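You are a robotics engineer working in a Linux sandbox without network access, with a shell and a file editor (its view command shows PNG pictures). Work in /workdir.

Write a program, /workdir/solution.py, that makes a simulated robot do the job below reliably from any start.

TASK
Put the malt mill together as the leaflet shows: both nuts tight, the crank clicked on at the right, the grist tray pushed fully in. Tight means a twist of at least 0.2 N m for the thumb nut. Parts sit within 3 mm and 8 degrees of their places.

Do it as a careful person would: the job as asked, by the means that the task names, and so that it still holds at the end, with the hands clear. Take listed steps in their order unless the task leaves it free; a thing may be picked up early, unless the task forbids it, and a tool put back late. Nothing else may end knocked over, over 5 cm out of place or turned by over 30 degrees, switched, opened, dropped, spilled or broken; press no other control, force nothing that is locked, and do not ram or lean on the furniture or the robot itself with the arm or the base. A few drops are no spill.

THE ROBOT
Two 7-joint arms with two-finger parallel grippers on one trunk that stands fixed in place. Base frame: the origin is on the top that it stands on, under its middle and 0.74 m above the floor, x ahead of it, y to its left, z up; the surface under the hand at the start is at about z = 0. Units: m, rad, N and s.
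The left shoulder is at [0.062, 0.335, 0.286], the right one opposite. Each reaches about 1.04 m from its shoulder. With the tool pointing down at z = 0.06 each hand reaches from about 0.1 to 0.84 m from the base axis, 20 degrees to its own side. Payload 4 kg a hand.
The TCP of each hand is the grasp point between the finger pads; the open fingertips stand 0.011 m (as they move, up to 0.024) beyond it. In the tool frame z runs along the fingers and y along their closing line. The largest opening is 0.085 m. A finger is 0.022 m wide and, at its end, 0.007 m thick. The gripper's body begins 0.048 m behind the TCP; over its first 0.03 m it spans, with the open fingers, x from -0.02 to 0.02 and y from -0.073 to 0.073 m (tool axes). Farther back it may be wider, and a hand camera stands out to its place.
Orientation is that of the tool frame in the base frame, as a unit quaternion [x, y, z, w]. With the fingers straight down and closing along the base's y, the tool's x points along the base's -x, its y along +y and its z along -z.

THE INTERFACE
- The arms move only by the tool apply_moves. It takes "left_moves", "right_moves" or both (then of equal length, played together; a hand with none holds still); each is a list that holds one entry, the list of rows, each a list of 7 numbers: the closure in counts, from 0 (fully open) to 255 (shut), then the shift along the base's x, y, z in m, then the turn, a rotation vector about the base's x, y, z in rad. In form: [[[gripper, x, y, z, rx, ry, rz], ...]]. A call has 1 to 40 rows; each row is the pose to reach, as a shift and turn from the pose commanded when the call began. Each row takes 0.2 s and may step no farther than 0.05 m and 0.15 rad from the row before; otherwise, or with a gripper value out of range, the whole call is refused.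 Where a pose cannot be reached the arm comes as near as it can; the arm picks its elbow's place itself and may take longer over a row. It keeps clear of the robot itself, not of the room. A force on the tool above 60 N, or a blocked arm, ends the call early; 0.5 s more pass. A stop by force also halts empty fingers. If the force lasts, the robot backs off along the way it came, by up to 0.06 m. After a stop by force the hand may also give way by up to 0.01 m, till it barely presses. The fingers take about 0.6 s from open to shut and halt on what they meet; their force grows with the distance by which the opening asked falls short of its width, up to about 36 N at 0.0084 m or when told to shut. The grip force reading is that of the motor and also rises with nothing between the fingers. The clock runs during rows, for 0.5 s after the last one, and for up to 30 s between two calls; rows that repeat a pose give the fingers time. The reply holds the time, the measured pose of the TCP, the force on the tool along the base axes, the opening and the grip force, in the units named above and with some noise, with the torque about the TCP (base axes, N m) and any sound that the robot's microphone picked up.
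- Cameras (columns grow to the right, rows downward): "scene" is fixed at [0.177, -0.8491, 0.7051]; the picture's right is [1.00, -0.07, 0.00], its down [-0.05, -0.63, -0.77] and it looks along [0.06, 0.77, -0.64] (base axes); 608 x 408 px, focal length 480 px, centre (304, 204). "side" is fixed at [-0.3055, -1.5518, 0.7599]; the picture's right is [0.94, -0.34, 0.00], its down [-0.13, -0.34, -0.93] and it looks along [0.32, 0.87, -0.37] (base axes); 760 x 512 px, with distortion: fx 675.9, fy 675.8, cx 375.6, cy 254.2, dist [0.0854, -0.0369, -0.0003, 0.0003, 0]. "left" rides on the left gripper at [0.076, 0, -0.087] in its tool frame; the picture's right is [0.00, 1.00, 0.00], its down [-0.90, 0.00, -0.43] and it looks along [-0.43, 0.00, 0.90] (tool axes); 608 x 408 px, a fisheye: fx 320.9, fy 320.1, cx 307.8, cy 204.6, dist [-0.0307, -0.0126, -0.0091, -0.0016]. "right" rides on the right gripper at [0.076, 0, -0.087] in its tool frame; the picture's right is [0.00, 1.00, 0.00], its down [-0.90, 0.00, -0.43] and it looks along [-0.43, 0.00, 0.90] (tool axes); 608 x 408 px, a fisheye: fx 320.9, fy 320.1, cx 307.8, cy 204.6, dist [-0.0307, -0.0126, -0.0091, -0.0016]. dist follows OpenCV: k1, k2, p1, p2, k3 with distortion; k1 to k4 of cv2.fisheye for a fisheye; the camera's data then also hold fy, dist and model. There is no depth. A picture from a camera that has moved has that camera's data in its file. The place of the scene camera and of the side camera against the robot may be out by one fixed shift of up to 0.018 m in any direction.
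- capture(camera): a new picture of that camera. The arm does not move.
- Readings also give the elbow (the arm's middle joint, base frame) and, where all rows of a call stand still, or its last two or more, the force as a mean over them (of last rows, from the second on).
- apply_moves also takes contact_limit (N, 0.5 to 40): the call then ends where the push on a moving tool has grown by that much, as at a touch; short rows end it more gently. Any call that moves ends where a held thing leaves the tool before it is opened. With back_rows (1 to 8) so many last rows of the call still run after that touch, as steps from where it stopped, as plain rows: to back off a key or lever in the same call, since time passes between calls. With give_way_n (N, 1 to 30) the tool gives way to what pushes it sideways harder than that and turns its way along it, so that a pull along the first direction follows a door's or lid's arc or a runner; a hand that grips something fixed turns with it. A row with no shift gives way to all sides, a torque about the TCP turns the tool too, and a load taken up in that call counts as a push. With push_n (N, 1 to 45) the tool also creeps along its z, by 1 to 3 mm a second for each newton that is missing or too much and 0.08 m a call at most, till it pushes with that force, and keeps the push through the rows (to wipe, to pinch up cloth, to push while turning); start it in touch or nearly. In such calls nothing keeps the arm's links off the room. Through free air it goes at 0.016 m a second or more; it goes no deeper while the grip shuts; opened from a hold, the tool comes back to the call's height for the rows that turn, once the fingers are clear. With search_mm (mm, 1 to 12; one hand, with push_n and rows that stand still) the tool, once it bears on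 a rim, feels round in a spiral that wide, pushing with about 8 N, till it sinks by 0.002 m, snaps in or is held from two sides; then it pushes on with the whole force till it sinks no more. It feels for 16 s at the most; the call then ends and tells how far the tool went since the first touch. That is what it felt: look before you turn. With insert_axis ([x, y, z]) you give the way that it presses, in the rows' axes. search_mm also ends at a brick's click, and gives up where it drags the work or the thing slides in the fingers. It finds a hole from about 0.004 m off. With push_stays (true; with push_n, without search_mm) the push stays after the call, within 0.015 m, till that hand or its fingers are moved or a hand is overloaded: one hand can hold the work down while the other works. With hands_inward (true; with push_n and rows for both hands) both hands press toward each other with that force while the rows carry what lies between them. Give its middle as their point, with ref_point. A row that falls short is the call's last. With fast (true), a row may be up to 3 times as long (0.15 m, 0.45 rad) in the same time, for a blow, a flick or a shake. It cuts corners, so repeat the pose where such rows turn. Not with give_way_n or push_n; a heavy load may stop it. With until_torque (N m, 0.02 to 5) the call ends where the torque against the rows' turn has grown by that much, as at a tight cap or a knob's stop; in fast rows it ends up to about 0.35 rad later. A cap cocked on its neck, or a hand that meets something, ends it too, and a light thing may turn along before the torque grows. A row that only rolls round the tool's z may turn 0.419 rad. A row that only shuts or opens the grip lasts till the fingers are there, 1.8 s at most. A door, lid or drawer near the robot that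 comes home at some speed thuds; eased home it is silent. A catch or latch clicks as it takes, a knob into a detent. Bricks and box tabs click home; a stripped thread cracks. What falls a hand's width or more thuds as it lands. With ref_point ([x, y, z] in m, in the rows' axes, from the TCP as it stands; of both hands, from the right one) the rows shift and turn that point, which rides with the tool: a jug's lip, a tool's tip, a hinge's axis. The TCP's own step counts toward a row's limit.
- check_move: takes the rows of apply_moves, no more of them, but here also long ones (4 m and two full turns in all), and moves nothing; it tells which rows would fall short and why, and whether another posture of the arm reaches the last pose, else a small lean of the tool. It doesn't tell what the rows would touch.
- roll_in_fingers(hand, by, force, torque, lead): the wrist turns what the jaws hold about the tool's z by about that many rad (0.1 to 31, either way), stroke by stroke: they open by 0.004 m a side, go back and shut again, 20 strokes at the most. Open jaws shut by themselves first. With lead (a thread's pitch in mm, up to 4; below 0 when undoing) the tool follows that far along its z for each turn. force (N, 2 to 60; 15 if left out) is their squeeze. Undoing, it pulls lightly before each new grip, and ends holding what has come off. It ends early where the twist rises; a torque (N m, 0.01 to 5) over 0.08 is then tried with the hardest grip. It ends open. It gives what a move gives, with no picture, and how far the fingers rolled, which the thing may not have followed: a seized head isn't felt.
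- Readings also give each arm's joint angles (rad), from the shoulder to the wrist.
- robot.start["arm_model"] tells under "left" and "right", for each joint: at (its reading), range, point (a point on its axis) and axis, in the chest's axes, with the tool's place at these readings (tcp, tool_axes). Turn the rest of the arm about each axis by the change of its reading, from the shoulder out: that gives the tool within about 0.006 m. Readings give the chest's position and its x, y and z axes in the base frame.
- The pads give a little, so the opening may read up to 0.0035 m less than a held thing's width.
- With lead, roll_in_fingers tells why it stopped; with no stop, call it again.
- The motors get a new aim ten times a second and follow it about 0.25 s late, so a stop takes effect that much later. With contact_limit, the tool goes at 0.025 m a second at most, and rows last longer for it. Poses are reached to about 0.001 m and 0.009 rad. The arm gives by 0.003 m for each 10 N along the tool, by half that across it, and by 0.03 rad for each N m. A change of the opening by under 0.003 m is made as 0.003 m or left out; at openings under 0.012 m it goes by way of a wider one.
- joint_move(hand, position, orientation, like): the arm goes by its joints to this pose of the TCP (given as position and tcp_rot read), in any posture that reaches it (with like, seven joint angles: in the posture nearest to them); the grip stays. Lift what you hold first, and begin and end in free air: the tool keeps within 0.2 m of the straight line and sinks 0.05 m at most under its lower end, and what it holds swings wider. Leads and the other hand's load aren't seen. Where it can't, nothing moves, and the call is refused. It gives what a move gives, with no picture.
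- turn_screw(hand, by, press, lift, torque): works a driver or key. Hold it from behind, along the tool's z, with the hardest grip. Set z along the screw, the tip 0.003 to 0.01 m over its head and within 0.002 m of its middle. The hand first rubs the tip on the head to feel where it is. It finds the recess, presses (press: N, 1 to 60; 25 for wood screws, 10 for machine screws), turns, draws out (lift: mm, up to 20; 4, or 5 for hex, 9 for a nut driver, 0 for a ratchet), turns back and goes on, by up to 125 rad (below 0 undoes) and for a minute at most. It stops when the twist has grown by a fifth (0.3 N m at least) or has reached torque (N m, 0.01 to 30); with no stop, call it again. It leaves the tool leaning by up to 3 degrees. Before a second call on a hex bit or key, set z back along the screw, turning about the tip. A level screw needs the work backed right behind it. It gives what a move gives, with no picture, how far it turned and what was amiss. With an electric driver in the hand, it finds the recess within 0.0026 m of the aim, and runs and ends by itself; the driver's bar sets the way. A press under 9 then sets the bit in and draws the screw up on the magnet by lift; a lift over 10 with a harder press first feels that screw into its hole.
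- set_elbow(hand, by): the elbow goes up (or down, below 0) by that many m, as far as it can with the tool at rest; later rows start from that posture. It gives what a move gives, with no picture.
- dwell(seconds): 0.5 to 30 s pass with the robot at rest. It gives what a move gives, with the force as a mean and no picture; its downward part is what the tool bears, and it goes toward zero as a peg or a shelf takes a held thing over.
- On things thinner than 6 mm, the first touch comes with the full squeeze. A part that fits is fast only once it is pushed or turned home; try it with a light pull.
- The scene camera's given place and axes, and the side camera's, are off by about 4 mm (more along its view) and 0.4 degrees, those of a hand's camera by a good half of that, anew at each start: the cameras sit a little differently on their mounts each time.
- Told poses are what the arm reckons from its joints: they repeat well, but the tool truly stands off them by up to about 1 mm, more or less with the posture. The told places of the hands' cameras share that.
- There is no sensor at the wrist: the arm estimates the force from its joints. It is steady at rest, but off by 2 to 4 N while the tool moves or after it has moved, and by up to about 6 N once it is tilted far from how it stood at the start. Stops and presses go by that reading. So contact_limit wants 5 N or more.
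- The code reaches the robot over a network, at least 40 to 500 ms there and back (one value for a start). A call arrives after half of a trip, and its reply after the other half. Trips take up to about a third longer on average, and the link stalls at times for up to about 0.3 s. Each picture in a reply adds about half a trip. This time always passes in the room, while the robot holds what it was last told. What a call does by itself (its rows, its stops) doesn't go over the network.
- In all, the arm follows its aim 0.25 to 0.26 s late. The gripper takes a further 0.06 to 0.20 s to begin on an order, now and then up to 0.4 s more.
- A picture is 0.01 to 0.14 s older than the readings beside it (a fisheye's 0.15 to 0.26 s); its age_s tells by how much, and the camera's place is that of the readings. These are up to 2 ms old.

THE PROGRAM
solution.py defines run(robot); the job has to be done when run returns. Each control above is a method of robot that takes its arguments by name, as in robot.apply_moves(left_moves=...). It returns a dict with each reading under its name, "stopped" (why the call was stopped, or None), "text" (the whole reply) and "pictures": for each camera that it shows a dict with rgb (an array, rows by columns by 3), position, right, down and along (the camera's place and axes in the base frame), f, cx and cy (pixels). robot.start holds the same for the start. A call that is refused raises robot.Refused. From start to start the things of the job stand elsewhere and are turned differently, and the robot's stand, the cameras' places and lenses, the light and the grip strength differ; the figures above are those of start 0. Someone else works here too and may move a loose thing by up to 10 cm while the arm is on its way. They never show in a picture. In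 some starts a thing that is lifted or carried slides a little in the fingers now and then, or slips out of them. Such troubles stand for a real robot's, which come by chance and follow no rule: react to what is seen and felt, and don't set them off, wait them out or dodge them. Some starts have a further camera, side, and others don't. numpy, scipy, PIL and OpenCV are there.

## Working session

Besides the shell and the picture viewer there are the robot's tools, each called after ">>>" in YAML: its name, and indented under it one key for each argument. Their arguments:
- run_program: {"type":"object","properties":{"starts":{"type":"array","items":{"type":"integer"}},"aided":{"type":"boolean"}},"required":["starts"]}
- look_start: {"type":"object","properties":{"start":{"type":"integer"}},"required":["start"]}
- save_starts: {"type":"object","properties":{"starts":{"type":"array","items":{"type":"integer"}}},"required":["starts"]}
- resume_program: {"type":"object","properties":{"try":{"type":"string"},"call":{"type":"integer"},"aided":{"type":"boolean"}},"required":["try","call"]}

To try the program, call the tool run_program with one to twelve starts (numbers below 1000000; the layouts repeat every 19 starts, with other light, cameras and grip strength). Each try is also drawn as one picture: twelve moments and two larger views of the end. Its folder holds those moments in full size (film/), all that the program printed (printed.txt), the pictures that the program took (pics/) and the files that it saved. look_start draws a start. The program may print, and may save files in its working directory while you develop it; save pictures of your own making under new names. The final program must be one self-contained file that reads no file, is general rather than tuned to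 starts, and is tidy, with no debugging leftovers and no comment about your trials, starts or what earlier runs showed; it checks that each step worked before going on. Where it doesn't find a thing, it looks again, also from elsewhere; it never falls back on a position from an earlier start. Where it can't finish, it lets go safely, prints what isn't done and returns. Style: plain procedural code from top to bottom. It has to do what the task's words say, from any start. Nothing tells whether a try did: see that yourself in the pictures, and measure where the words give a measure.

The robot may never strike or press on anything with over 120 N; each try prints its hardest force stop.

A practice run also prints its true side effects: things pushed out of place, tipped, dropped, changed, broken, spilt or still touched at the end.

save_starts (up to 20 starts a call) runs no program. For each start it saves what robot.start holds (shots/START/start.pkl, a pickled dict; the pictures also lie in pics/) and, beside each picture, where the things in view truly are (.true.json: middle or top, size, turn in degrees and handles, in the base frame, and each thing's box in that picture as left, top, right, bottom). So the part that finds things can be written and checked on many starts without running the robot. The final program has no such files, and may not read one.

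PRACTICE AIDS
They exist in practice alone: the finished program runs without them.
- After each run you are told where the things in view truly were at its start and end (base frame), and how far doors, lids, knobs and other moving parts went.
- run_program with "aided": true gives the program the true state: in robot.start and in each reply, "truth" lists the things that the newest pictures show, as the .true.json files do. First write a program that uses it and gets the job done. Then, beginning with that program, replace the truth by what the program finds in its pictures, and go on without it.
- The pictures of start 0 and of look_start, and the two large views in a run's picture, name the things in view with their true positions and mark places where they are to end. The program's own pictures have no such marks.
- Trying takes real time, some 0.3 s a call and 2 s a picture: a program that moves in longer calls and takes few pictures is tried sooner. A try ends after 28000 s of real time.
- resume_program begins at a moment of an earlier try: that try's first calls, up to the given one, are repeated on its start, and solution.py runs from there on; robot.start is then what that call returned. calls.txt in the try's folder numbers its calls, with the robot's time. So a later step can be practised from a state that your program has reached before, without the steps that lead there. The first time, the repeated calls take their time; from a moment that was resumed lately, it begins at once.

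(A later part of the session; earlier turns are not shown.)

View /workdir/pics/m1.png

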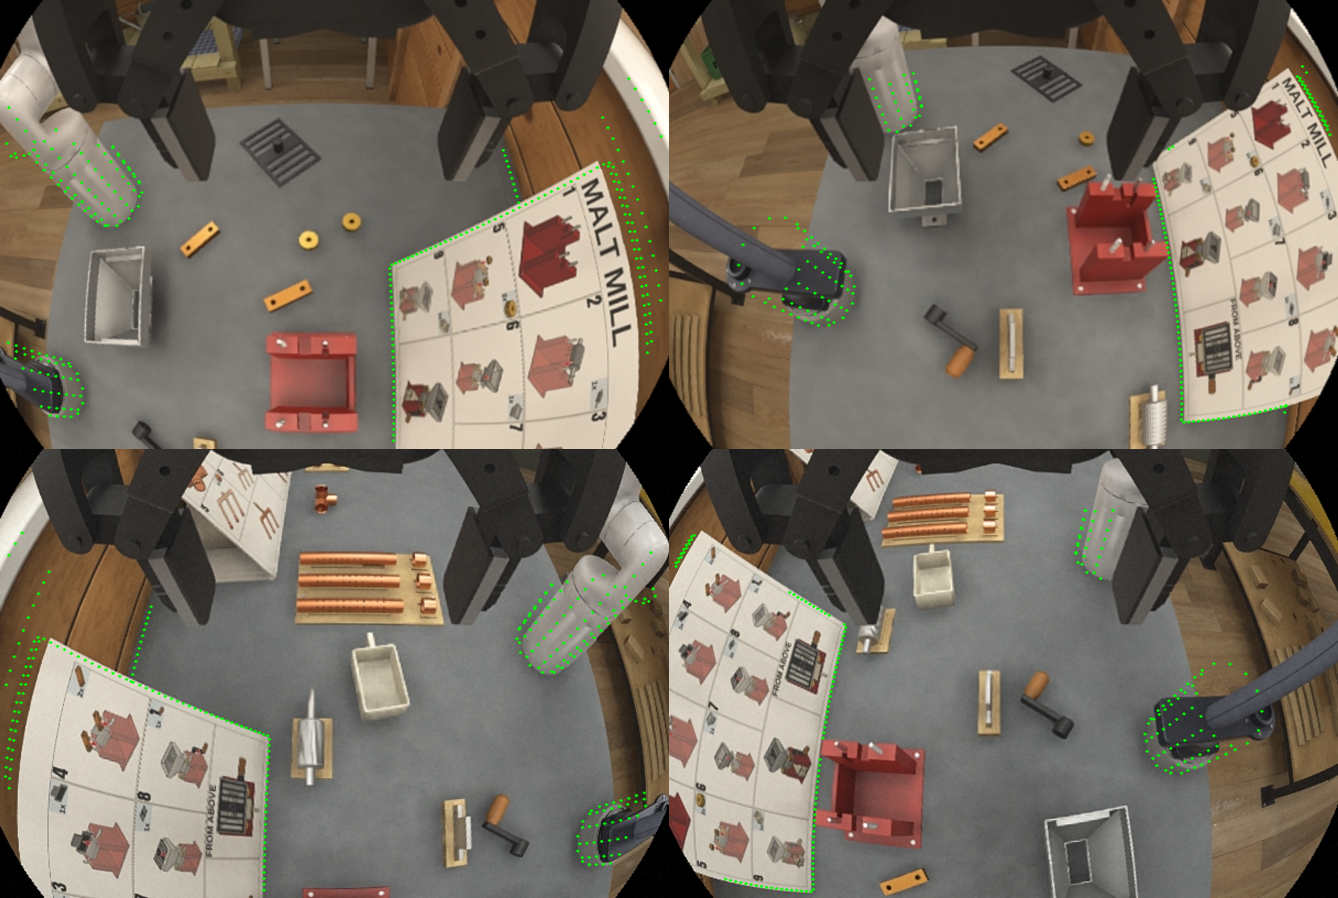

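```bash
cd /workdir && ls -la . src dev runs && cat src/a_geo.py
```

```text
.:
total 36
drwxr-xr-x  8 agent agent 4096 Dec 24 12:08 .
drwxr-xr-x 22 root  root  4096 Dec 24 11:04 ..
drwxr-xr-x  3 agent agent 4096 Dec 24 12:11 dev
drwxr-xr-x  2 agent agent 4096 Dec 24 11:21 pics
drwxr-xr-x 23 agent agent 4096 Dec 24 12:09 runs
drwxr-xr-x 21 agent agent 4096 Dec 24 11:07 shots
-rw-r--r--  1 agent agent  969 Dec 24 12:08 solution.py
drwxr-xr-x  2 agent agent 4096 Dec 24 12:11 src
drwxr-xr-x  3 agent agent 4096 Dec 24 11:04 start0

dev:
total 44696
drwxr-xr-x 3 agent agent     4096 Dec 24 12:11 .
drwxr-xr-x 8 agent agent     4096 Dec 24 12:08 ..
drwxr-xr-x 2 agent agent     4096 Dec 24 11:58 __pycache__
-rw-r--r-- 1 agent agent     2326 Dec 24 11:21 base.py
-rw-r--r-- 1 agent agent      969 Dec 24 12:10 cal10.pkl
-rw-r--r-- 1 agent agent      969 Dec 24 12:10 cal19.pkl
-rw-r--r-- 1 agent agent      969 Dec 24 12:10 cal20.pkl
-rw-r--r-- 1 agent agent      969 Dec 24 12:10 cal21.pkl
-rw-r--r-- 1 agent agent      969 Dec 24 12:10 cal22.pkl
-rw-r--r-- 1 agent agent      969 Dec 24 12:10 cal23.pkl
-rw-r--r-- 1 agent agent      969 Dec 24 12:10 cal24.pkl
-rw-r--r-- 1 agent agent      969 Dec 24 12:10 cal25.pkl
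-rw-r--r-- 1 agent agent      969 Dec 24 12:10 cal26.pkl
-rw-r--r-- 1 agent agent      969 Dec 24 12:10 cal27.pkl
-rw-r--r-- 1 agent agent      631 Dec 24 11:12 crop.py
-rw-r--r-- 1 agent agent      539 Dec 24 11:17 f1.py
-rw-r--r-- 1 agent agent     1636 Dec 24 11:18 f2.py
-rw-r--r-- 1 agent agent     1592 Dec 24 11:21 g1.py
-rw-r--r-- 1 agent agent      498 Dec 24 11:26 k2.py
-rw-r--r-- 1 agent agent     1154 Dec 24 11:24 kin.py
-rw-r--r-- 1 agent agent      607 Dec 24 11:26 lay.py
-rw-r--r-- 1 agent agent     2776 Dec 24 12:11 load.py
-rw-r--r-- 1 agent agent      796 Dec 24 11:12 mont.py
-rw-r--r-- 1 agent agent     5702 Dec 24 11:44 mot.py
-rw-r--r-- 1 agent agent     5704 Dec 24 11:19 par_all.pkl
-rw-r--r-- 1 agent agent     1047 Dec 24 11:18 par_frame.pkl
-rw-r--r-- 1 agent agent     7083 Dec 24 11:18 pfit.py
-rw-r--r-- 1 agent agent 45613728 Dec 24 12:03 stage.pkl
-rw-r--r-- 1 agent agent     1461 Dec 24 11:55 t1.py
-rw-r--r-- 1 agent agent      315 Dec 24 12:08 t2.py
-rw-r--r-- 1 agent agent     1614 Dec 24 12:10 t3.py
-rw-r--r-- 1 agent agent      384 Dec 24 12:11 t4.py
-rw-r--r-- 1 agent agent      782 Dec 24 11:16 tri.py
-rw-r--r-- 1 agent agent     5284 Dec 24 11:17 vis.py

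runs:
total 92
drwxr-xr-x 23 agent agent 4096 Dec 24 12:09 .
drwxr-xr-x  8 agent agent 4096 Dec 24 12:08 ..
drwxr-xr-x  4 agent agent 4096 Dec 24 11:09 002_start0
drwxr-xr-x  4 agent agent 4096 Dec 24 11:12 003_start10
drwxr-xr-x  4 agent agent 4096 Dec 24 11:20 004_start10
drwxr-xr-x  4 agent agent 4096 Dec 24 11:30 005_start10
drwxr-xr-x  4 agent agent 4096 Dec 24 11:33 006_start10
drwxr-xr-x  4 agent agent 4096 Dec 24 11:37 007_start10
drwxr-xr-x  4 agent agent 4096 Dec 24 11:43 008_start10
drwxr-xr-x  4 agent agent 4096 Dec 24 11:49 009_start10
drwxr-xr-x  4 agent agent 4096 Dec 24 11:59 010_start10
drwxr-xr-x  4 agent agent 4096 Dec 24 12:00 011_start10
drwxr-xr-x  4 agent agent 4096 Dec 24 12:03 012_start10
drwxr-xr-x  4 agent agent 4096 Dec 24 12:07 013_start10
drwxr-xr-x  4 agent agent 4096 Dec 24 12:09 014_start19
drwxr-xr-x  4 agent agent 4096 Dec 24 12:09 014_start20
drwxr-xr-x  4 agent agent 4096 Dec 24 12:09 014_start21
drwxr-xr-x  4 agent agent 4096 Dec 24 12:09 014_start22
drwxr-xr-x  4 agent agent 4096 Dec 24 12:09 014_start23
drwxr-xr-x  4 agent agent 4096 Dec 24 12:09 014_start24
drwxr-xr-x  4 agent agent 4096 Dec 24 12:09 014_start25
drwxr-xr-x  4 agent agent 4096 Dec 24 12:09 014_start26
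drwxr-xr-x  4 agent agent 4096 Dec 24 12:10 014_start27

src:
total 48
drwxr-xr-x 2 agent agent  4096 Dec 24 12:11 .
drwxr-xr-x 8 agent agent  4096 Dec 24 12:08 ..
-rw-r--r-- 1 agent agent  9545 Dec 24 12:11 a_geo.py
-rw-r--r-- 1 agent agent  7109 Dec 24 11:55 b_mot.py
-rw-r--r-- 1 agent agent 11660 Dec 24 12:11 c_vis.py
-rw-r--r-- 1 agent agent  4268 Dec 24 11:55 d_plan.py
"""Put the malt mill together in the order of its leaflet.

The hand cameras find each part by fitting its shape to the edges in their pictures. For every part a hand and a grasp
are chosen that reach it and its seat without touching anything else. Each part is looked at before it is taken, in the
fingers, and on its seat. Shapes are written in mm; everything else is in m, rad and N.
"""
from functools import lru_cache
from itertools import product

import cv2
import numpy as np
from scipy.spatial import ConvexHull
from scipy.spatial.transform import Rotation

MM = 0.001
PI = np.pi
CELL = 0.0025
SIDE = {"left": 1, "right": -1}
DOWN = np.diag([-1.0, 1.0, -1.0, 1.0])

state = {}      # the robot, its latest readings and what its fingers were told
things = {}     # name -> pose in the base frame; a name begins with the kind of its shape


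class Stuck(Exception):
    """A step cannot be done as things stand."""


# ---------------------------------------------------------------- poses

def pose(at=(0, 0, 0), turn=(0, 0, 0)):
    T = np.eye(4)
    T[:3, :3] = Rotation.from_rotvec(turn).as_matrix()
    T[:3, 3] = at
    return T


def flat(x, y, z=0.0, yaw=0.0):
    return pose((x, y, z), (0, 0, yaw))


def aim(at, yaw=0.0, pitch=0.0, roll=0.0):
    """A tool pose. With no angles it points down and has its camera toward the robot; pitch points it ahead."""
    return flat(*at, yaw) @ pose(turn=(0, -pitch, 0)) @ pose(turn=(roll, 0, 0)) @ DOWN


def raised(T, by):
    return flat(0, 0, by) @ T


def inv(T):
    back = np.eye(4)
    back[:3, :3] = T[:3, :3].T
    back[:3, 3] = -T[:3, :3].T @ T[:3, 3]
    return back


def apply(T, points):
    return np.asarray(points) @ T[:3, :3].T + T[:3, 3]


def turn_of(T):
    return Rotation.from_matrix(T[:3, :3]).as_rotvec()


def distance(A, B):
    return np.linalg.norm(A[:3, 3] - B[:3, 3])


def wrap(angle):
    return (angle + PI) % (2 * PI) - PI


# ---------------------------------------------------------------- shapes, as sets of convex solids

def box(x0, x1, y0, y1, z0, z1):
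    return np.array(list(product((x0, x1), (y0, y1), (z0, z1)))) * MM


def circle(axis, u, v, w, radius, sides=12):
    a = np.arange(sides) * 2 * PI / sides
    points = np.stack([u + radius * np.cos(a), v + radius * np.sin(a), np.full(sides, w)], 1) * MM
    return points if axis == "z" else points[:, [0, 2, 1]]


def rod(axis, u, v, *profile, sides=24):
    """A turned solid along y or z; the profile lists (place on the axis, radius)."""
    return np.vstack([circle(axis, u, v, w, radius, sides) for w, radius in profile])


def walls(low, high, thick):
    """Four walls from one rectangle (half x, half y, z) to another."""
    return [np.array([(s * (x - d), k * y, z) if along_y else (k * x, s * (y - d), z)
                      for (x, y, z), d, k in product((low, high), (0, thick), (1, -1))]) * MM
            for s, along_y in product((1, -1), (True, False))]


def with_mirror(solids):
    return solids + [solid * [1, -1, 1] for solid in solids]


def fingertip(width):
    """How far the fingertips stand beyond the TCP at this opening."""
    return np.sqrt(0.057 ** 2 - (width / 2 - 0.006) ** 2) - 0.0327


def gripper(width, spare):
    """The hand and wrist in the tool frame; all but the fingers are grown by spare mm."""
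    h, t, s = width / MM / 2, fingertip(width) / MM, spare
    finger = np.vstack([box(-8, 8, h, h + 7, t - 37, t), box(-11, 11, h, h + 7, t - 37, t - 3),
                        box(-11, 11, h, h + 13, t - 37, t - 7)])
    links = np.vstack([box(-19 - s, 19 + s, h, h + 14, t - 45, t - 35), box(-19 - s, 19 + s, h, h + 33, t - 50, t - 45),
                       box(-19 - s, 19 + s, 10, 62 + h / 4 + s, -90, -70)])
    return with_mirror([finger, links]) + [
        box(-20 - s, 20 + s, -43, 43, -100, -48 + s), rod("z", 0, 0, (-100 + s, 43 + s), (-360, 47 + s), sides=12),
        box(-56 - s, 0, -18 - s, 18 + s, -120, -82 + s), box(40, 100 + s, -25 - s, 25 + s, -125, -82 + s),
        box(0, 84 + s, -45 - s, 45 + s, -170, -135 + s)]


# kind -> (solids, rims of holes). The frame's origin lies on the table under the middle of the roller.
SHAPES = {
    "frame": ([box(-48, 57.5, -65.5, 65.5, 0, 4), box(46, 52, -31, 31, 4, 59)] + with_mirror([
        box(-38, 52, 31, 48.8, 4, 68), box(-38, 17.6, 31, 48.8, 68, 85.5), box(-38, -6.4, 31, 48.8, 85.5, 98),
        box(6.4, 17.6, 31, 48.8, 85.5, 98), box(17.6, 24.4, 36, 48.8, 68, 98), box(24.4, 52, 31, 48.8, 68, 98),
        rod("z", -21, 40, (98, 2.9), (126.3, 2.9), (127.5, 1.9), sides=16),
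        rod("z", 21, 40, (98, 3), (118.2, 3), (122.2, 1.6), sides=16)]),
        with_mirror([circle("z", x, 58, 4.5, 3) for x in (-38, 48)])),
    "roller": ([rod("y", 0, 0, (-30, 15), (-28, 17), (28, 17), (30, 15)), rod("y", 0, 0, (-55.6, 6), (51, 6)),
                rod("y", 0, 0, (-73.4, 3.4), (-71.4, 4.9), (-55.6, 4.9))], []),
    "plate": ([box(-2.7, 2.7, -35.6, 35.6, 0, 29.5), box(-2.7, 2.7, -20, 20, 29.5, 55.6)], []),
    "cap": ([box(-30.9, 30.9, -8.9, 8.9, 0, 11.9)], [circle("z", x, 0, 11.9, 3.4) for x in (-21, 21)]),
    "nut": ([rod("z", 0, 0, (0, 12.5), (14, 12.5))], [circle("z", 0, 0, 14, 3.3)]),
    "hopper": (walls((45, 61.9, 62), (45, 61.9, 83.9), 2) + walls((15, 30, 4.6), (45, 61.9, 62), 2)
               + with_mirror([box(-18, 18, 28, 48.5, 0, 4.6), box(-30, 30, 53, 60, 62, 64)])
               + [box(13, 18, -28, 28, 0, 4.6), box(-18, -13, -28, 28, 0, 4.6)],
               with_mirror([circle("z", 0, 40, 4.6, 3.3)])),
    "guard": ([box(35, 41, -58, 58, 0, 3), box(-41, -35, -58, 58, 0, 3), box(-35, 35, -12.3, 12.3, 0, 3),
               rod("z", 0, 0, (3, 7.9), (26.7, 7.9), (27.7, 6.9))]
              + with_mirror([box(-35, 35, y0, y1, 0, 3) for y0, y1 in ((21.7, 27.4), (36.8, 42.5), (52, 58))]), []),
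    "crank": ([rod("y", 0, 0, (0, 10.9), (-21.8, 10.9)), box(0, 67.5, -13.5, -20.5, -8.5, 8.5),
               rod("y", 60, 0, (-20.5, 8.2), (-25.5, 10.7), (-57.5, 10.7), (-62.5, 7.7))], [circle("y", 0, 0, 0, 5)]),
    "tray": (walls((45, 29.2, 0), (45, 29.2, 40), 2.5) + [box(-45, 45, -29.2, 29.2, 0, 2.5),
                                                         box(-69.5, -45, -3.9, 3.9, 11, 34.5)], []),
    "cradle": ([box(-26, 26, -40, 40, 0, 5)], []),
    "rack": ([box(-14, 14, -44, 44, 0, 16)], []),
    "leaflet": ([np.vstack([box(0, 193, -210, 210, 0, 0), box(167, 175, -210, 210, 265, 265)])], []),
    "wall": ([box(340, 500, -900, 900, 0, 600), box(270, 500, -900, 900, 290, 345)], []),
    "trunk": (with_mirror([rod("z", 62, 335, (0, 52), (240, 52), sides=12),
                           rod("z", 62, 335, (240, 75), (450, 75), sides=12)])
              + [rod("z", 0, 0, (0, 50), (150, 50), sides=12)], []),
}


def kind_of(name):
    return name.split()[0]


def build(solids, rims=(), step=0.003):
    """Points along the outer edges of a shape, each with its direction and its two faces, and the solids' planes."""
    hulls = [ConvexHull(solid) for solid in solids]
    planes = [np.unique(hull.equations.round(7), axis=0) for hull in hulls]
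    edges = [(a, b, np.zeros(3), np.zeros(3)) for rim in rims for a, b in zip(rim, np.roll(rim, 1, 0))]
    for hull in hulls:
        normals = hull.equations[:, :3]
        edges += [(*hull.points[np.delete(hull.simplices[i], k)], normals[i], normals[j])
                  for (i, k), j in np.ndenumerate(hull.neighbors) if i < j and normals[i] @ normals[j] < 0.9999]
    samples = []
    for a, b, one, other in edges:
        length = np.linalg.norm(b - a)
        count = max(1, round(length / step))
        samples += [(a + (b - a) * (i + 0.5) / count, (b - a) / length, one, other) for i in range(count)]
    points, along, one, other = np.array(samples).transpose(1, 0, 2)
    sharp = (one * other).sum(1) < 0.9
    u = np.cross(along, [0.31, 0.53, 0.79])
    u /= np.linalg.norm(u, axis=1, keepdims=True)
    a = np.arange(24)[:, None] * PI / 12
    around = points[:, None] + 0.2 * MM * (np.cos(a) * u[:, None] + np.sin(a) * np.cross(along, u)[:, None])
    buried = np.any([(around @ p[:, :3].T + p[:, 3] < 1e-6).all(2) for p in planes], 0).sum(1)
    keep = (buried < 22) & ((abs(buried - 12) > 1) | ~sharp | ~one.any(1))
    corners = np.vstack(solids)
    return {"points": points[keep], "along": along[keep], "one": one[keep], "other": other[keep], "sharp": sharp[keep],
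            "planes": planes, "skin": np.vstack([corners, points[keep]]), "low": corners.min(0), "high": corners.max(0)}


@lru_cache(None)
def shape(kind):
    return build(*SHAPES[kind], step={"wall": 0.012, "trunk": 0.02, "leaflet": 0.008}.get(kind, 0.003))


@lru_cache(None)
def hand_shape(width_mm):
    return build(gripper(width_mm * MM, 4), step=0.008)


@lru_cache(None)
def finger_shape(width_mm):
    return build(gripper(width_mm * MM, 1)[:5], step=0.05)


def gap(one, A, other, B, far=0.04):
    """About how far two shapes at these poses are apart, up to far; below 0 where they overlap."""
    least = far
    for body, T, points in ((other, inv(B) @ A, one["skin"]), (one, inv(A) @ B, other["skin"])):
        points = apply(T, points)
        points = points[((points > body["low"] - far) & (points < body["high"] + far)).all(1)]
        if len(points):
            least = min(least, *((points @ p[:, :3].T + p[:, 3]).max(1).min() for p in body["planes"]))
    return least


def clearance(body, T, but=()):
    """The gap from a shape at this pose to the nearest thing."""
    return min(gap(body, T, shape(kind_of(name)), at) for name, at in things.items() if name not in but)
```

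```bash
cd /workdir && cat src/b_mot.py src/c_vis.py
```

```text
# ---------------------------------------------------------------- moving

def call(control, **arguments):
    reply = getattr(state["robot"], control)(**arguments)
    state["readings"].update(reply)
    return reply


def reading(hand, name):
    return state["readings"][f"{hand}_{name}"]


def tool(hand):
    return pose(reading(hand, "position"), Rotation.from_quat(reading(hand, "tcp_rot")).as_rotvec())


def shoulder(hand):
    return np.array([0.062, 0.335 * SIDE[hand], 0.286])


def wrist(hand, T):
    """The wrist's centre as seen from the shoulder."""
    return T[:3, 3] - 0.31 * T[:3, 2] - shoulder(hand)


def polar(hand, T, twist=0.0):
    """A tool pose as the wrist's bearing, radius and height, the last joint's twist, and the tool's lean.

    Of the twists that are whole turns apart, the one nearest to the given one is taken."""
    x, y, z = wrist(hand, T)
    q = Rotation.from_matrix((T @ DOWN)[:3, :3]).as_quat()
    bearing, yaw = np.arctan2(y, x), 2 * np.arctan2(q[2], q[3])
    lean = turn_of(T @ DOWN @ flat(0, 0, 0, -yaw))
    return np.array([bearing, np.hypot(x, y), z, twist + wrap(PI - SIDE[hand] * (yaw - bearing) - twist), *lean[:2]])


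def from_polar(hand, bearing, radius, z, twist, lean_x, lean_y):
    T = pose(turn=(lean_x, lean_y, 0)) @ aim((0, 0, 0), bearing + SIDE[hand] * (PI - twist))
    T[:3, 3] = shoulder(hand) + [radius * np.cos(bearing), radius * np.sin(bearing), z] + 0.31 * T[:3, 2]
    return T


def in_reach(hand, T):
    return 0.25 < np.linalg.norm(wrist(hand, T)) < 0.722


def strain(hand, T):
    """0 for an easy pose, more toward the ends of the arm's reach and of its twist, infinite beyond them."""
    twist, stretch = abs(polar(hand, T)[3]), np.linalg.norm(wrist(hand, T))
    if not in_reach(hand, T) or twist > 2.95:
        return np.inf
    return max(0, twist - 2.5) + 8 * max(0, 0.31 - stretch, stretch - 0.66)


def fractions(steps):
    """Shares of a way that takes so many full steps, beginning and ending gently."""
    if steps <= 1:
        return np.ones(1)
    speeds = np.r_[0.35, 0.7, np.ones(max(0, int(np.ceil(steps - 2.1)))), 0.7, 0.35]
    return np.cumsum(speeds) / speeds.sum()


def line(A, B, step=0.035):
    shift, turn = B[:3, 3] - A[:3, 3], turn_of(B @ inv(A))
    shares = fractions(max(np.linalg.norm(shift) / step, np.linalg.norm(turn) / 0.13))
    return [pose(A[:3, 3] + shift * f, turn_of(pose(turn=turn * f) @ A)) for f in shares]


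def arc(hand, A, B, twist):
    """A swing about the shoulder, which keeps the last joint inside its range."""
    a, b = polar(hand, A, twist), polar(hand, B)
    coarse = [from_polar(hand, *(a + (b - a) * f)) for f in np.linspace(0, 1, 11)]
    steps = 10 * max(max(distance(P, Q) / 0.04, np.linalg.norm(turn_of(Q @ inv(P))) / 0.135)
                     for P, Q in zip(coarse, coarse[1:]))
    return [from_polar(hand, *(a + (b - a) * f)) for f in fractions(steps)]


def rows_for(hand, poses):
    A = tool(hand)
    return [[state["closure"][hand], *(T[:3, 3] - A[:3, 3]).tolist(), *turn_of(T @ inv(A)).tolist()] for T in poses]


def play(hand, poses, **options):
    """Lead the tool through the poses; returns why it was stopped, or None."""
    while poses:
        rows = rows_for(hand, poses[:40])
        count = next((i for i, row in enumerate(rows) if np.linalg.norm(row[4:]) > 2.9), len(rows))
        stopped = call("apply_moves", **{f"{hand}_moves": [rows[:count]]}, **options)["stopped"]
        poses = poses[count:]
        if stopped or (poses and distance(tool(hand), poses[0]) > 0.049):
            return stopped or "the arm fell short"
    return None


def move(hand, T, step=0.035, **options):
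    return play(hand, line(tool(hand), T, step) + [T], **options)


def settle(hand, T):
    """Go to a pose nearby, and make up for what the arm falls short."""
    for _ in range(3):
        move(hand, T, 0.02)
        if distance(tool(hand), T) < 0.4 * MM and np.linalg.norm(turn_of(T @ inv(tool(hand)))) < 0.006:
            return


def set_fingers(hand, width):
    state["closure"][hand] = float(np.clip(255 * (1 - width / 0.0853), 0, 255))
    play(hand, [tool(hand)])


def room(hand, T, load):
    """How far the hand at this pose, and its load (name, tool pose in its frame) if it has one, are from all things."""
    if not in_reach(hand, T):
        return -1.0
    but = load[:1] if load else ()
    own = clearance(hand_shape(round(reading(hand, "width") / 0.01) * 10), T, but)
    return min(own, clearance(shape(kind_of(load[0])), T @ inv(load[1]), but)) if load else own


def route(hand, A, B, load=None, twist=0.0):
    """Poses that lead up from A, across at a height that is clear of everything, and down to B; or None."""
    rises = [0.0, 0.04, 0.08, 0.13, 0.19, 0.26, 0.34]
    ends = [[(raised(T, by), room(hand, raised(T, by), load)) for by in rises if T[2, 3] + by < 0.45] for T in (A, B)]
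    for margin in (0.015, 0.005):
        ups, downs = ([T for T, free in end if free > margin and T[2, 3] > 0.055] for end in ends)
        for up, down in sorted(product(ups, downs), key=lambda pair: pair[0][2, 3] ** 2 + pair[1][2, 3] ** 2):
            across = arc(hand, up, down, twist)
            if all(room(hand, T, load) > margin for T in across):
                return (line(A, up) if distance(A, up) else []) + across + (line(down, B) if distance(down, B) else [])
    return None


def feasible(hand, poses):
    """Whether the arm, as it stands now, can follow these poses."""
    rows = np.array(rows_for(hand, poses[::-max(3, int(np.ceil(len(poses) / 39)))][::-1]))
    for before, row in zip(rows, rows[1:]):
        angle = np.linalg.norm(row[4:]) + 1e-9
        row[4:] = min((row[4:] * (1 + k * 2 * PI / angle) for k in (-1, 0, 1)),
                      key=lambda turn: np.linalg.norm(turn - before[4:]))
    try:
        return "every row is in reach" in state["robot"].check_move(**{f"{hand}_moves": [rows.tolist()]})["text"]
    except state["robot"].Refused:
        return False


def twist_now(hand):
    """The last joint's twist, with that of the forearm counted in."""
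    joints = reading(hand, "joint angles")
    return joints[6] + wrap(2 * joints[4]) / 2 * abs(np.cos(joints[5]))


def travel(hand, T, load=None):
    """Go to a pose over everything that stands in the way; returns why the arm was stopped, or None."""
    poses = route(hand, tool(hand), T, load, twist_now(hand))
    if poses is None:
        raise Stuck(f"the {hand} hand has no clear way")
    return play(hand, poses + [T])


def by_joints(hand, T):
    """Go to a pose high above the table by the joints, into the posture with the elbow up."""
    bearing, _, _, twist = polar(hand, T)[:4]
    call("joint_move", hand=hand, position=T[:3, 3].tolist(),
         orientation=Rotation.from_matrix(T[:3, :3]).as_quat().tolist(),
         like=[-SIDE[hand] * bearing, 0.1, 0.0, 1.55, 0.0, 1.5, twist])


def park(hand):
    """Take the hand out to its own side."""
    T = from_polar(hand, 0.95 * SIDE[hand], 0.33, 0.40, 0.5, 0, 0)
    if distance(tool(hand), T) > 0.01:
        travel(hand, T)
        by_joints(hand, T)


# ---------------------------------------------------------------- seeing

def look(hand):
    """A new picture of a hand's camera, with the hand as it stands."""
    view = dict(state["robot"].capture(camera=hand)["pictures"][hand])
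    axes = Rotation.from_matrix(np.stack([view["right"], view["down"], view["along"]], 1))
    view.update(hand=hand, told=pose(view["position"], axes.as_rotvec()), tool=tool(hand),
                width=round(reading(hand, "width") / MM))
    view["image"] = cv2.GaussianBlur(view["rgb"].astype(np.float32), (0, 0), 0.6)
    return view


def camera(view):
    return view["told"] @ state["mount"][view["hand"]]


def project(view, points):
    """Pixels of points in the frame of a fisheye camera."""
    radius = np.hypot(points[..., 0], points[..., 1]) + 1e-12
    angle = np.minimum(np.arctan2(radius, points[..., 2]), 1.3)
    scale = angle * np.polyval([*view["dist"][3::-1], 1.0], angle ** 2) / radius
    return np.stack([view["cx"] + view["f"] * scale * points[..., 0],
                     view["cy"] + view["fy"] * scale * points[..., 1]], -1)


def in_picture(view, pixels):
    height, width = view["rgb"].shape[:2]
    return (((pixels > 4) & (pixels < [width - 5, height - 5])).all(-1)
            & (np.hypot(pixels[..., 0] - view["cx"], pixels[..., 1] - view["cy"]) < 312))


def hidden(points, eye, planes):
    """Which points have one of these solids between them and the eye."""
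    behind = np.zeros(len(points), bool)
    for p in planes:
        height, slope = points @ p[:, :3].T + p[:, 3] + 0.15 * MM, (eye - points) @ p[:, :3].T
        crossing = -height / np.where(abs(slope) < 1e-12, 1e-12, slope)
        behind |= np.where(slope < 0, crossing, 0).max(1).clip(0) < np.where(slope >= 0, crossing, 1).min(1).clip(None, 1)
    return behind


def outline(body, eye):
    """The edge points that a shape shows to an eye at this place in its frame."""
    sight = eye - body["points"]
    grazing = ((sight * body["one"]).sum(1) > 0) != ((sight * body["other"]).sum(1) > 0)
    index = np.flatnonzero(body["sharp"] | grazing)
    return index[~hidden(body["points"][index], eye, body["planes"])]


def in_front(view, name=None):
    """What may hide the named thing in a view, as (shape, pose): the hand's own fingers and the other things."""
    return [(finger_shape(view["width"]), view["tool"])] + [
        (shape(kind_of(other)), T) for other, T in things.items() if other not in (name, "wall")]


def visible(view, name, T):
    """The edge points of a thing at this pose that the view should show."""
    body, eye = shape(kind_of(name)), camera(view)
    index = outline(body, (inv(T) @ eye)[:3, 3])
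    index = index[in_picture(view, project(view, apply(inv(eye) @ T, body["points"][index])))]
    for other, at in in_front(view, name):
        index = index[~hidden(apply(inv(at) @ T, body["points"][index]), (inv(at) @ eye)[:3, 3], other["planes"])]
    return index


def nearest_edges(view, points, along, reach, slack):
    """For points on lines in the camera's frame: the picture's edge within reach pixels, its normal and its weight.

    With slack, all points together are first slid by up to that many pixels to where they meet the most edges."""
    pixels = project(view, points)
    tangent = project(view, points + 1e-4 * along) - pixels
    tangent /= np.linalg.norm(tangent, axis=1, keepdims=True) + 1e-12
    normal = tangent[:, ::-1] * [1, -1]
    offsets = np.arange(-reach - slack - 1, reach + slack + 1.01, 0.5)
    profile = 0
    for aside in (-2, 0, 2):
        at = (pixels[:, None] + offsets[:, None] * normal[:, None] + aside * tangent[:, None]).astype(np.float32)
        profile += cv2.remap(view["image"], at[..., 0], at[..., 1], cv2.INTER_CUBIC, borderMode=cv2.BORDER_REPLICATE) / 3
    slope = np.linalg.norm(profile[:, 2:] - profile[:, :-2], axis=2)
    before, here, after, offsets = slope[:, :-2], slope[:, 1:-1], slope[:, 2:], offsets[2:-2]
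    weight = ((here >= before) & (here > after) & (here > 2.5)) * here / (here + 10)
    each, middle = np.arange(len(points)), np.zeros(len(points))
    if slack:
        slides = np.array([d for d in product(range(-slack, slack + 1), repeat=2) if np.hypot(*d) <= slack])
        smeared = cv2.GaussianBlur(weight ** 2, (13, 1), 2.0)
        met = smeared[each, (2 * (slides @ normal.T - offsets[0])).round().astype(int)].sum(1)
        middle = normal @ slides[(met * (1 - 0.2 * (slides ** 2).sum(1) / slack ** 2)).argmax()]
    off = offsets - middle[:, None]
    weight *= abs(off) <= reach
    best = (weight * np.exp(-0.5 * (off / (0.6 * reach)) ** 2)).argmax(1)
    before, here, after, weight = (a[each, best] for a in (before, here, after, weight))
    shift = offsets[best] + 0.25 * (before - after) / np.minimum(before - 2 * here + after, -1e-6)
    return pixels + np.where(weight > 0, shift, 0)[:, None] * normal, normal, weight


def adjust(name, views, placed, spread, slack):
    """Tune unknowns, each about spread from 0, till the thing's edges lie on those of the views.

    placed(x, i) gives its pose for view i. Returns x and how well the edges are backed by the pictures (0 to 1)."""
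    body, spread = shape(kind_of(name)), np.array(spread)
    x = np.zeros(len(spread))
    for count, reach in enumerate((6, 5, 4, 3, 2)):
        if count in (0, 2):
            seen = [visible(view, name, placed(x, i)) for i, view in enumerate(views)]
        if sum(map(len, seen)) < 12:
            return x, 0.0
        misses, slopes, weights = [], [], []
        for i, (view, index) in enumerate(zip(views, seen)):
            if len(index):
                to_camera = [inv(camera(view)) @ placed(x + dx, i) for dx in np.eye(len(x) + 1, len(x), -1) * 1e-5]
                points = np.array([apply(T, body["points"][index]) for T in to_camera])
                found, normal, weight = nearest_edges(view, points[0], body["along"][index] @ to_camera[0][:3, :3].T,
                                                      reach, 0 if count else slack)
                miss = ((project(view, points) - found) * normal).sum(-1)
                misses.append(miss[0])
                slopes.append((miss[1:] - miss[0]).T / 1e-5)
                weights.append(weight)
        miss, slope, weight = map(np.concatenate, (misses, slopes, weights))
        trust = weight
        for _ in range(6):
            step = -np.linalg.solve(slope.T @ (slope * trust[:, None]) + np.diag(spread ** -2),
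                                    slope.T @ (trust * miss) + x / spread ** 2)
            trust = weight / (1 + ((miss + slope @ step) / (0.25 * reach)) ** 2)
        x = x + step
    return x, float(np.mean(weight * np.exp(-0.5 * ((miss + slope @ step) / 0.7) ** 2)))


def fit(name, views, T, spread, slack=0, axes=None):
    """The pose near T that fits the views best, and its backing.

    spread tells how far it may shift (m) along and turn (rad) about the given axes, else the base's through T."""
    axes = pose(T[:3, 3]) if axes is None else axes
    free = np.flatnonzero(spread)

    def placed(x, _=0):
        change = np.zeros(6)
        change[free] = x
        return axes @ pose(change[:3], change[3:]) @ inv(axes) @ T

    x, backing = adjust(name, views, placed, np.array(spread)[free], slack)
    return placed(x), backing


def calibrate(hand, views):
    """Work out from views of the frame how the camera sits on this hand, and where the frame is."""
    def mill(x):
        return things["frame"] @ flat(*x[6:10])

    def placed(x, i):
        told = views[i]["told"]
        eye = pose(x[10 + 3 * i:13 + 3 * i]) @ told @ state["mount"][hand] @ pose(x[:3], x[3:6])
        return camera(views[i]) @ inv(eye) @ mill(x)

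    spread = [3 * MM] * 3 + [0.005] * 3 + [5 * MM, 5 * MM, 0.1 * MM, 0.02] + [0.05 * MM] * 3 * len(views)
    x, backing = adjust("frame", views, placed, spread, 28)
    state["mount"][hand] = state["mount"][hand] @ pose(x[:3], x[3:6])
    things["frame"] = mill(x)
    return backing


def unhidden(view, name):
    """A mask of the pixels that are not taken up by the fingers or by the big things other than the named one."""
    mask = in_picture(view, np.stack(np.indices(view["rgb"].shape[:2])[::-1], -1)).astype(np.uint8)
    big = [(SHAPES[other][0], things[other]) for other in ("frame", "leaflet", "trunk") if other in things and other != name]
    for solids, T in [(gripper(view["width"] * MM, 1)[:5], view["tool"])] + big:
        for solid in solids:
            corners = solid[::len(solid) // 16 + 1]
            points = np.vstack([corners[:, None] * f + corners * (1 - f) for f in (0, 0.25, 0.5)]).reshape(-1, 3)
            pixels = project(view, apply(inv(camera(view)) @ T, points))
            cv2.fillConvexPoly(mask, cv2.convexHull(pixels.astype(np.int32)), 0)
    return mask


def edge_map(views, masks, xs, ys, z):
    """The edges that the views agree on in the plane at this height: their strength times exp(2i their direction)."""
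    grid = np.stack([*np.meshgrid(xs, ys, indexing="ij"), np.full((len(xs), len(ys)), z)], -1)
    total, count = 0, 0.4
    for view, mask in zip(views, masks):
        points = apply(inv(camera(view)), grid).astype(np.float32)
        at = project(view, points).astype(np.float32)
        blur = np.clip(0.4 * CELL * view["f"] / max(camera(view)[2, 3] - z, 0.1), 0.5, 3)
        image = cv2.remap(cv2.GaussianBlur(view["image"], (0, 0), blur), at[..., 0], at[..., 1], cv2.INTER_LINEAR)
        seen = cv2.erode(cv2.remap(mask, at[..., 0], at[..., 1], cv2.INTER_NEAREST), np.ones((3, 3))).astype(np.float32)
        image = np.log(image + 25)
        edges = ((cv2.Sobel(image, -1, 1, 0) - 1j * cv2.Sobel(image, -1, 0, 1)) ** 2).mean(2)
        total, count = total + seen * edges / (abs(edges) + 0.02), count + seen
    total = (total / count).astype(np.complex64)
    return cv2.GaussianBlur(np.stack([total.real, total.imag]).transpose(1, 2, 0).copy(), (0, 0), 0.6)


def candidates(name, rest, views, area, yaws, count):
    """Poses in the area (x from, to, y from, to) at which the thing, lying as rest, matches the views' edges best."""
    body = shape(kind_of(name))
    index = outline(body, apply(inv(rest), (0, 0, 2.0)))
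    points, along = apply(rest, body["points"][index]), body["along"][index] @ rest[:3, :3].T
    keep = np.flatnonzero(abs(along[:, 2]) < 0.3)
    keep = np.random.default_rng(0).permutation(keep)[:120]
    points, direction = points[keep], np.arctan2(along[keep, 1], along[keep, 0])
    rim = int(np.hypot(points[:, 0], points[:, 1]).max() / CELL) + 2
    xs, ys = (np.arange(low - rim * CELL, high + rim * CELL, CELL) for low, high in (area[:2], area[2:]))
    masks = [unhidden(view, name) for view in views]
    levels = (points[:, 2] / 0.007).round()
    maps = {level: edge_map(views, masks, xs, ys, points[levels == level, 2].mean()) for level in set(levels)}
    nx, ny = len(xs) - 2 * rim, len(ys) - 2 * rim
    best, best_yaw = np.full((nx, ny), -1.0, np.float32), np.zeros((nx, ny))
    for yaw in yaws:
        cells = (apply(flat(0, 0, 0, yaw), points)[:, :2] / CELL).round().astype(int) + rim
        score = 0
        for (i, j), level, angle in zip(cells, levels, 2 * (direction + yaw)):
            score += maps[level][i:i + nx, j:j + ny] @ np.float32([np.cos(angle), np.sin(angle)])
        best_yaw[score > best] = yaw
        best = np.maximum(best, score)
    found = []
    for _ in range(count):
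        i, j = np.unravel_index(best.argmax(), best.shape)
        found.append((flat(xs[i + rim], ys[j + rim], 0, best_yaw[i, j]) @ rest, best[i, j] / len(points)))
        best[max(0, i - 5):i + 6, max(0, j - 5):j + 6] = -1
    return found
```

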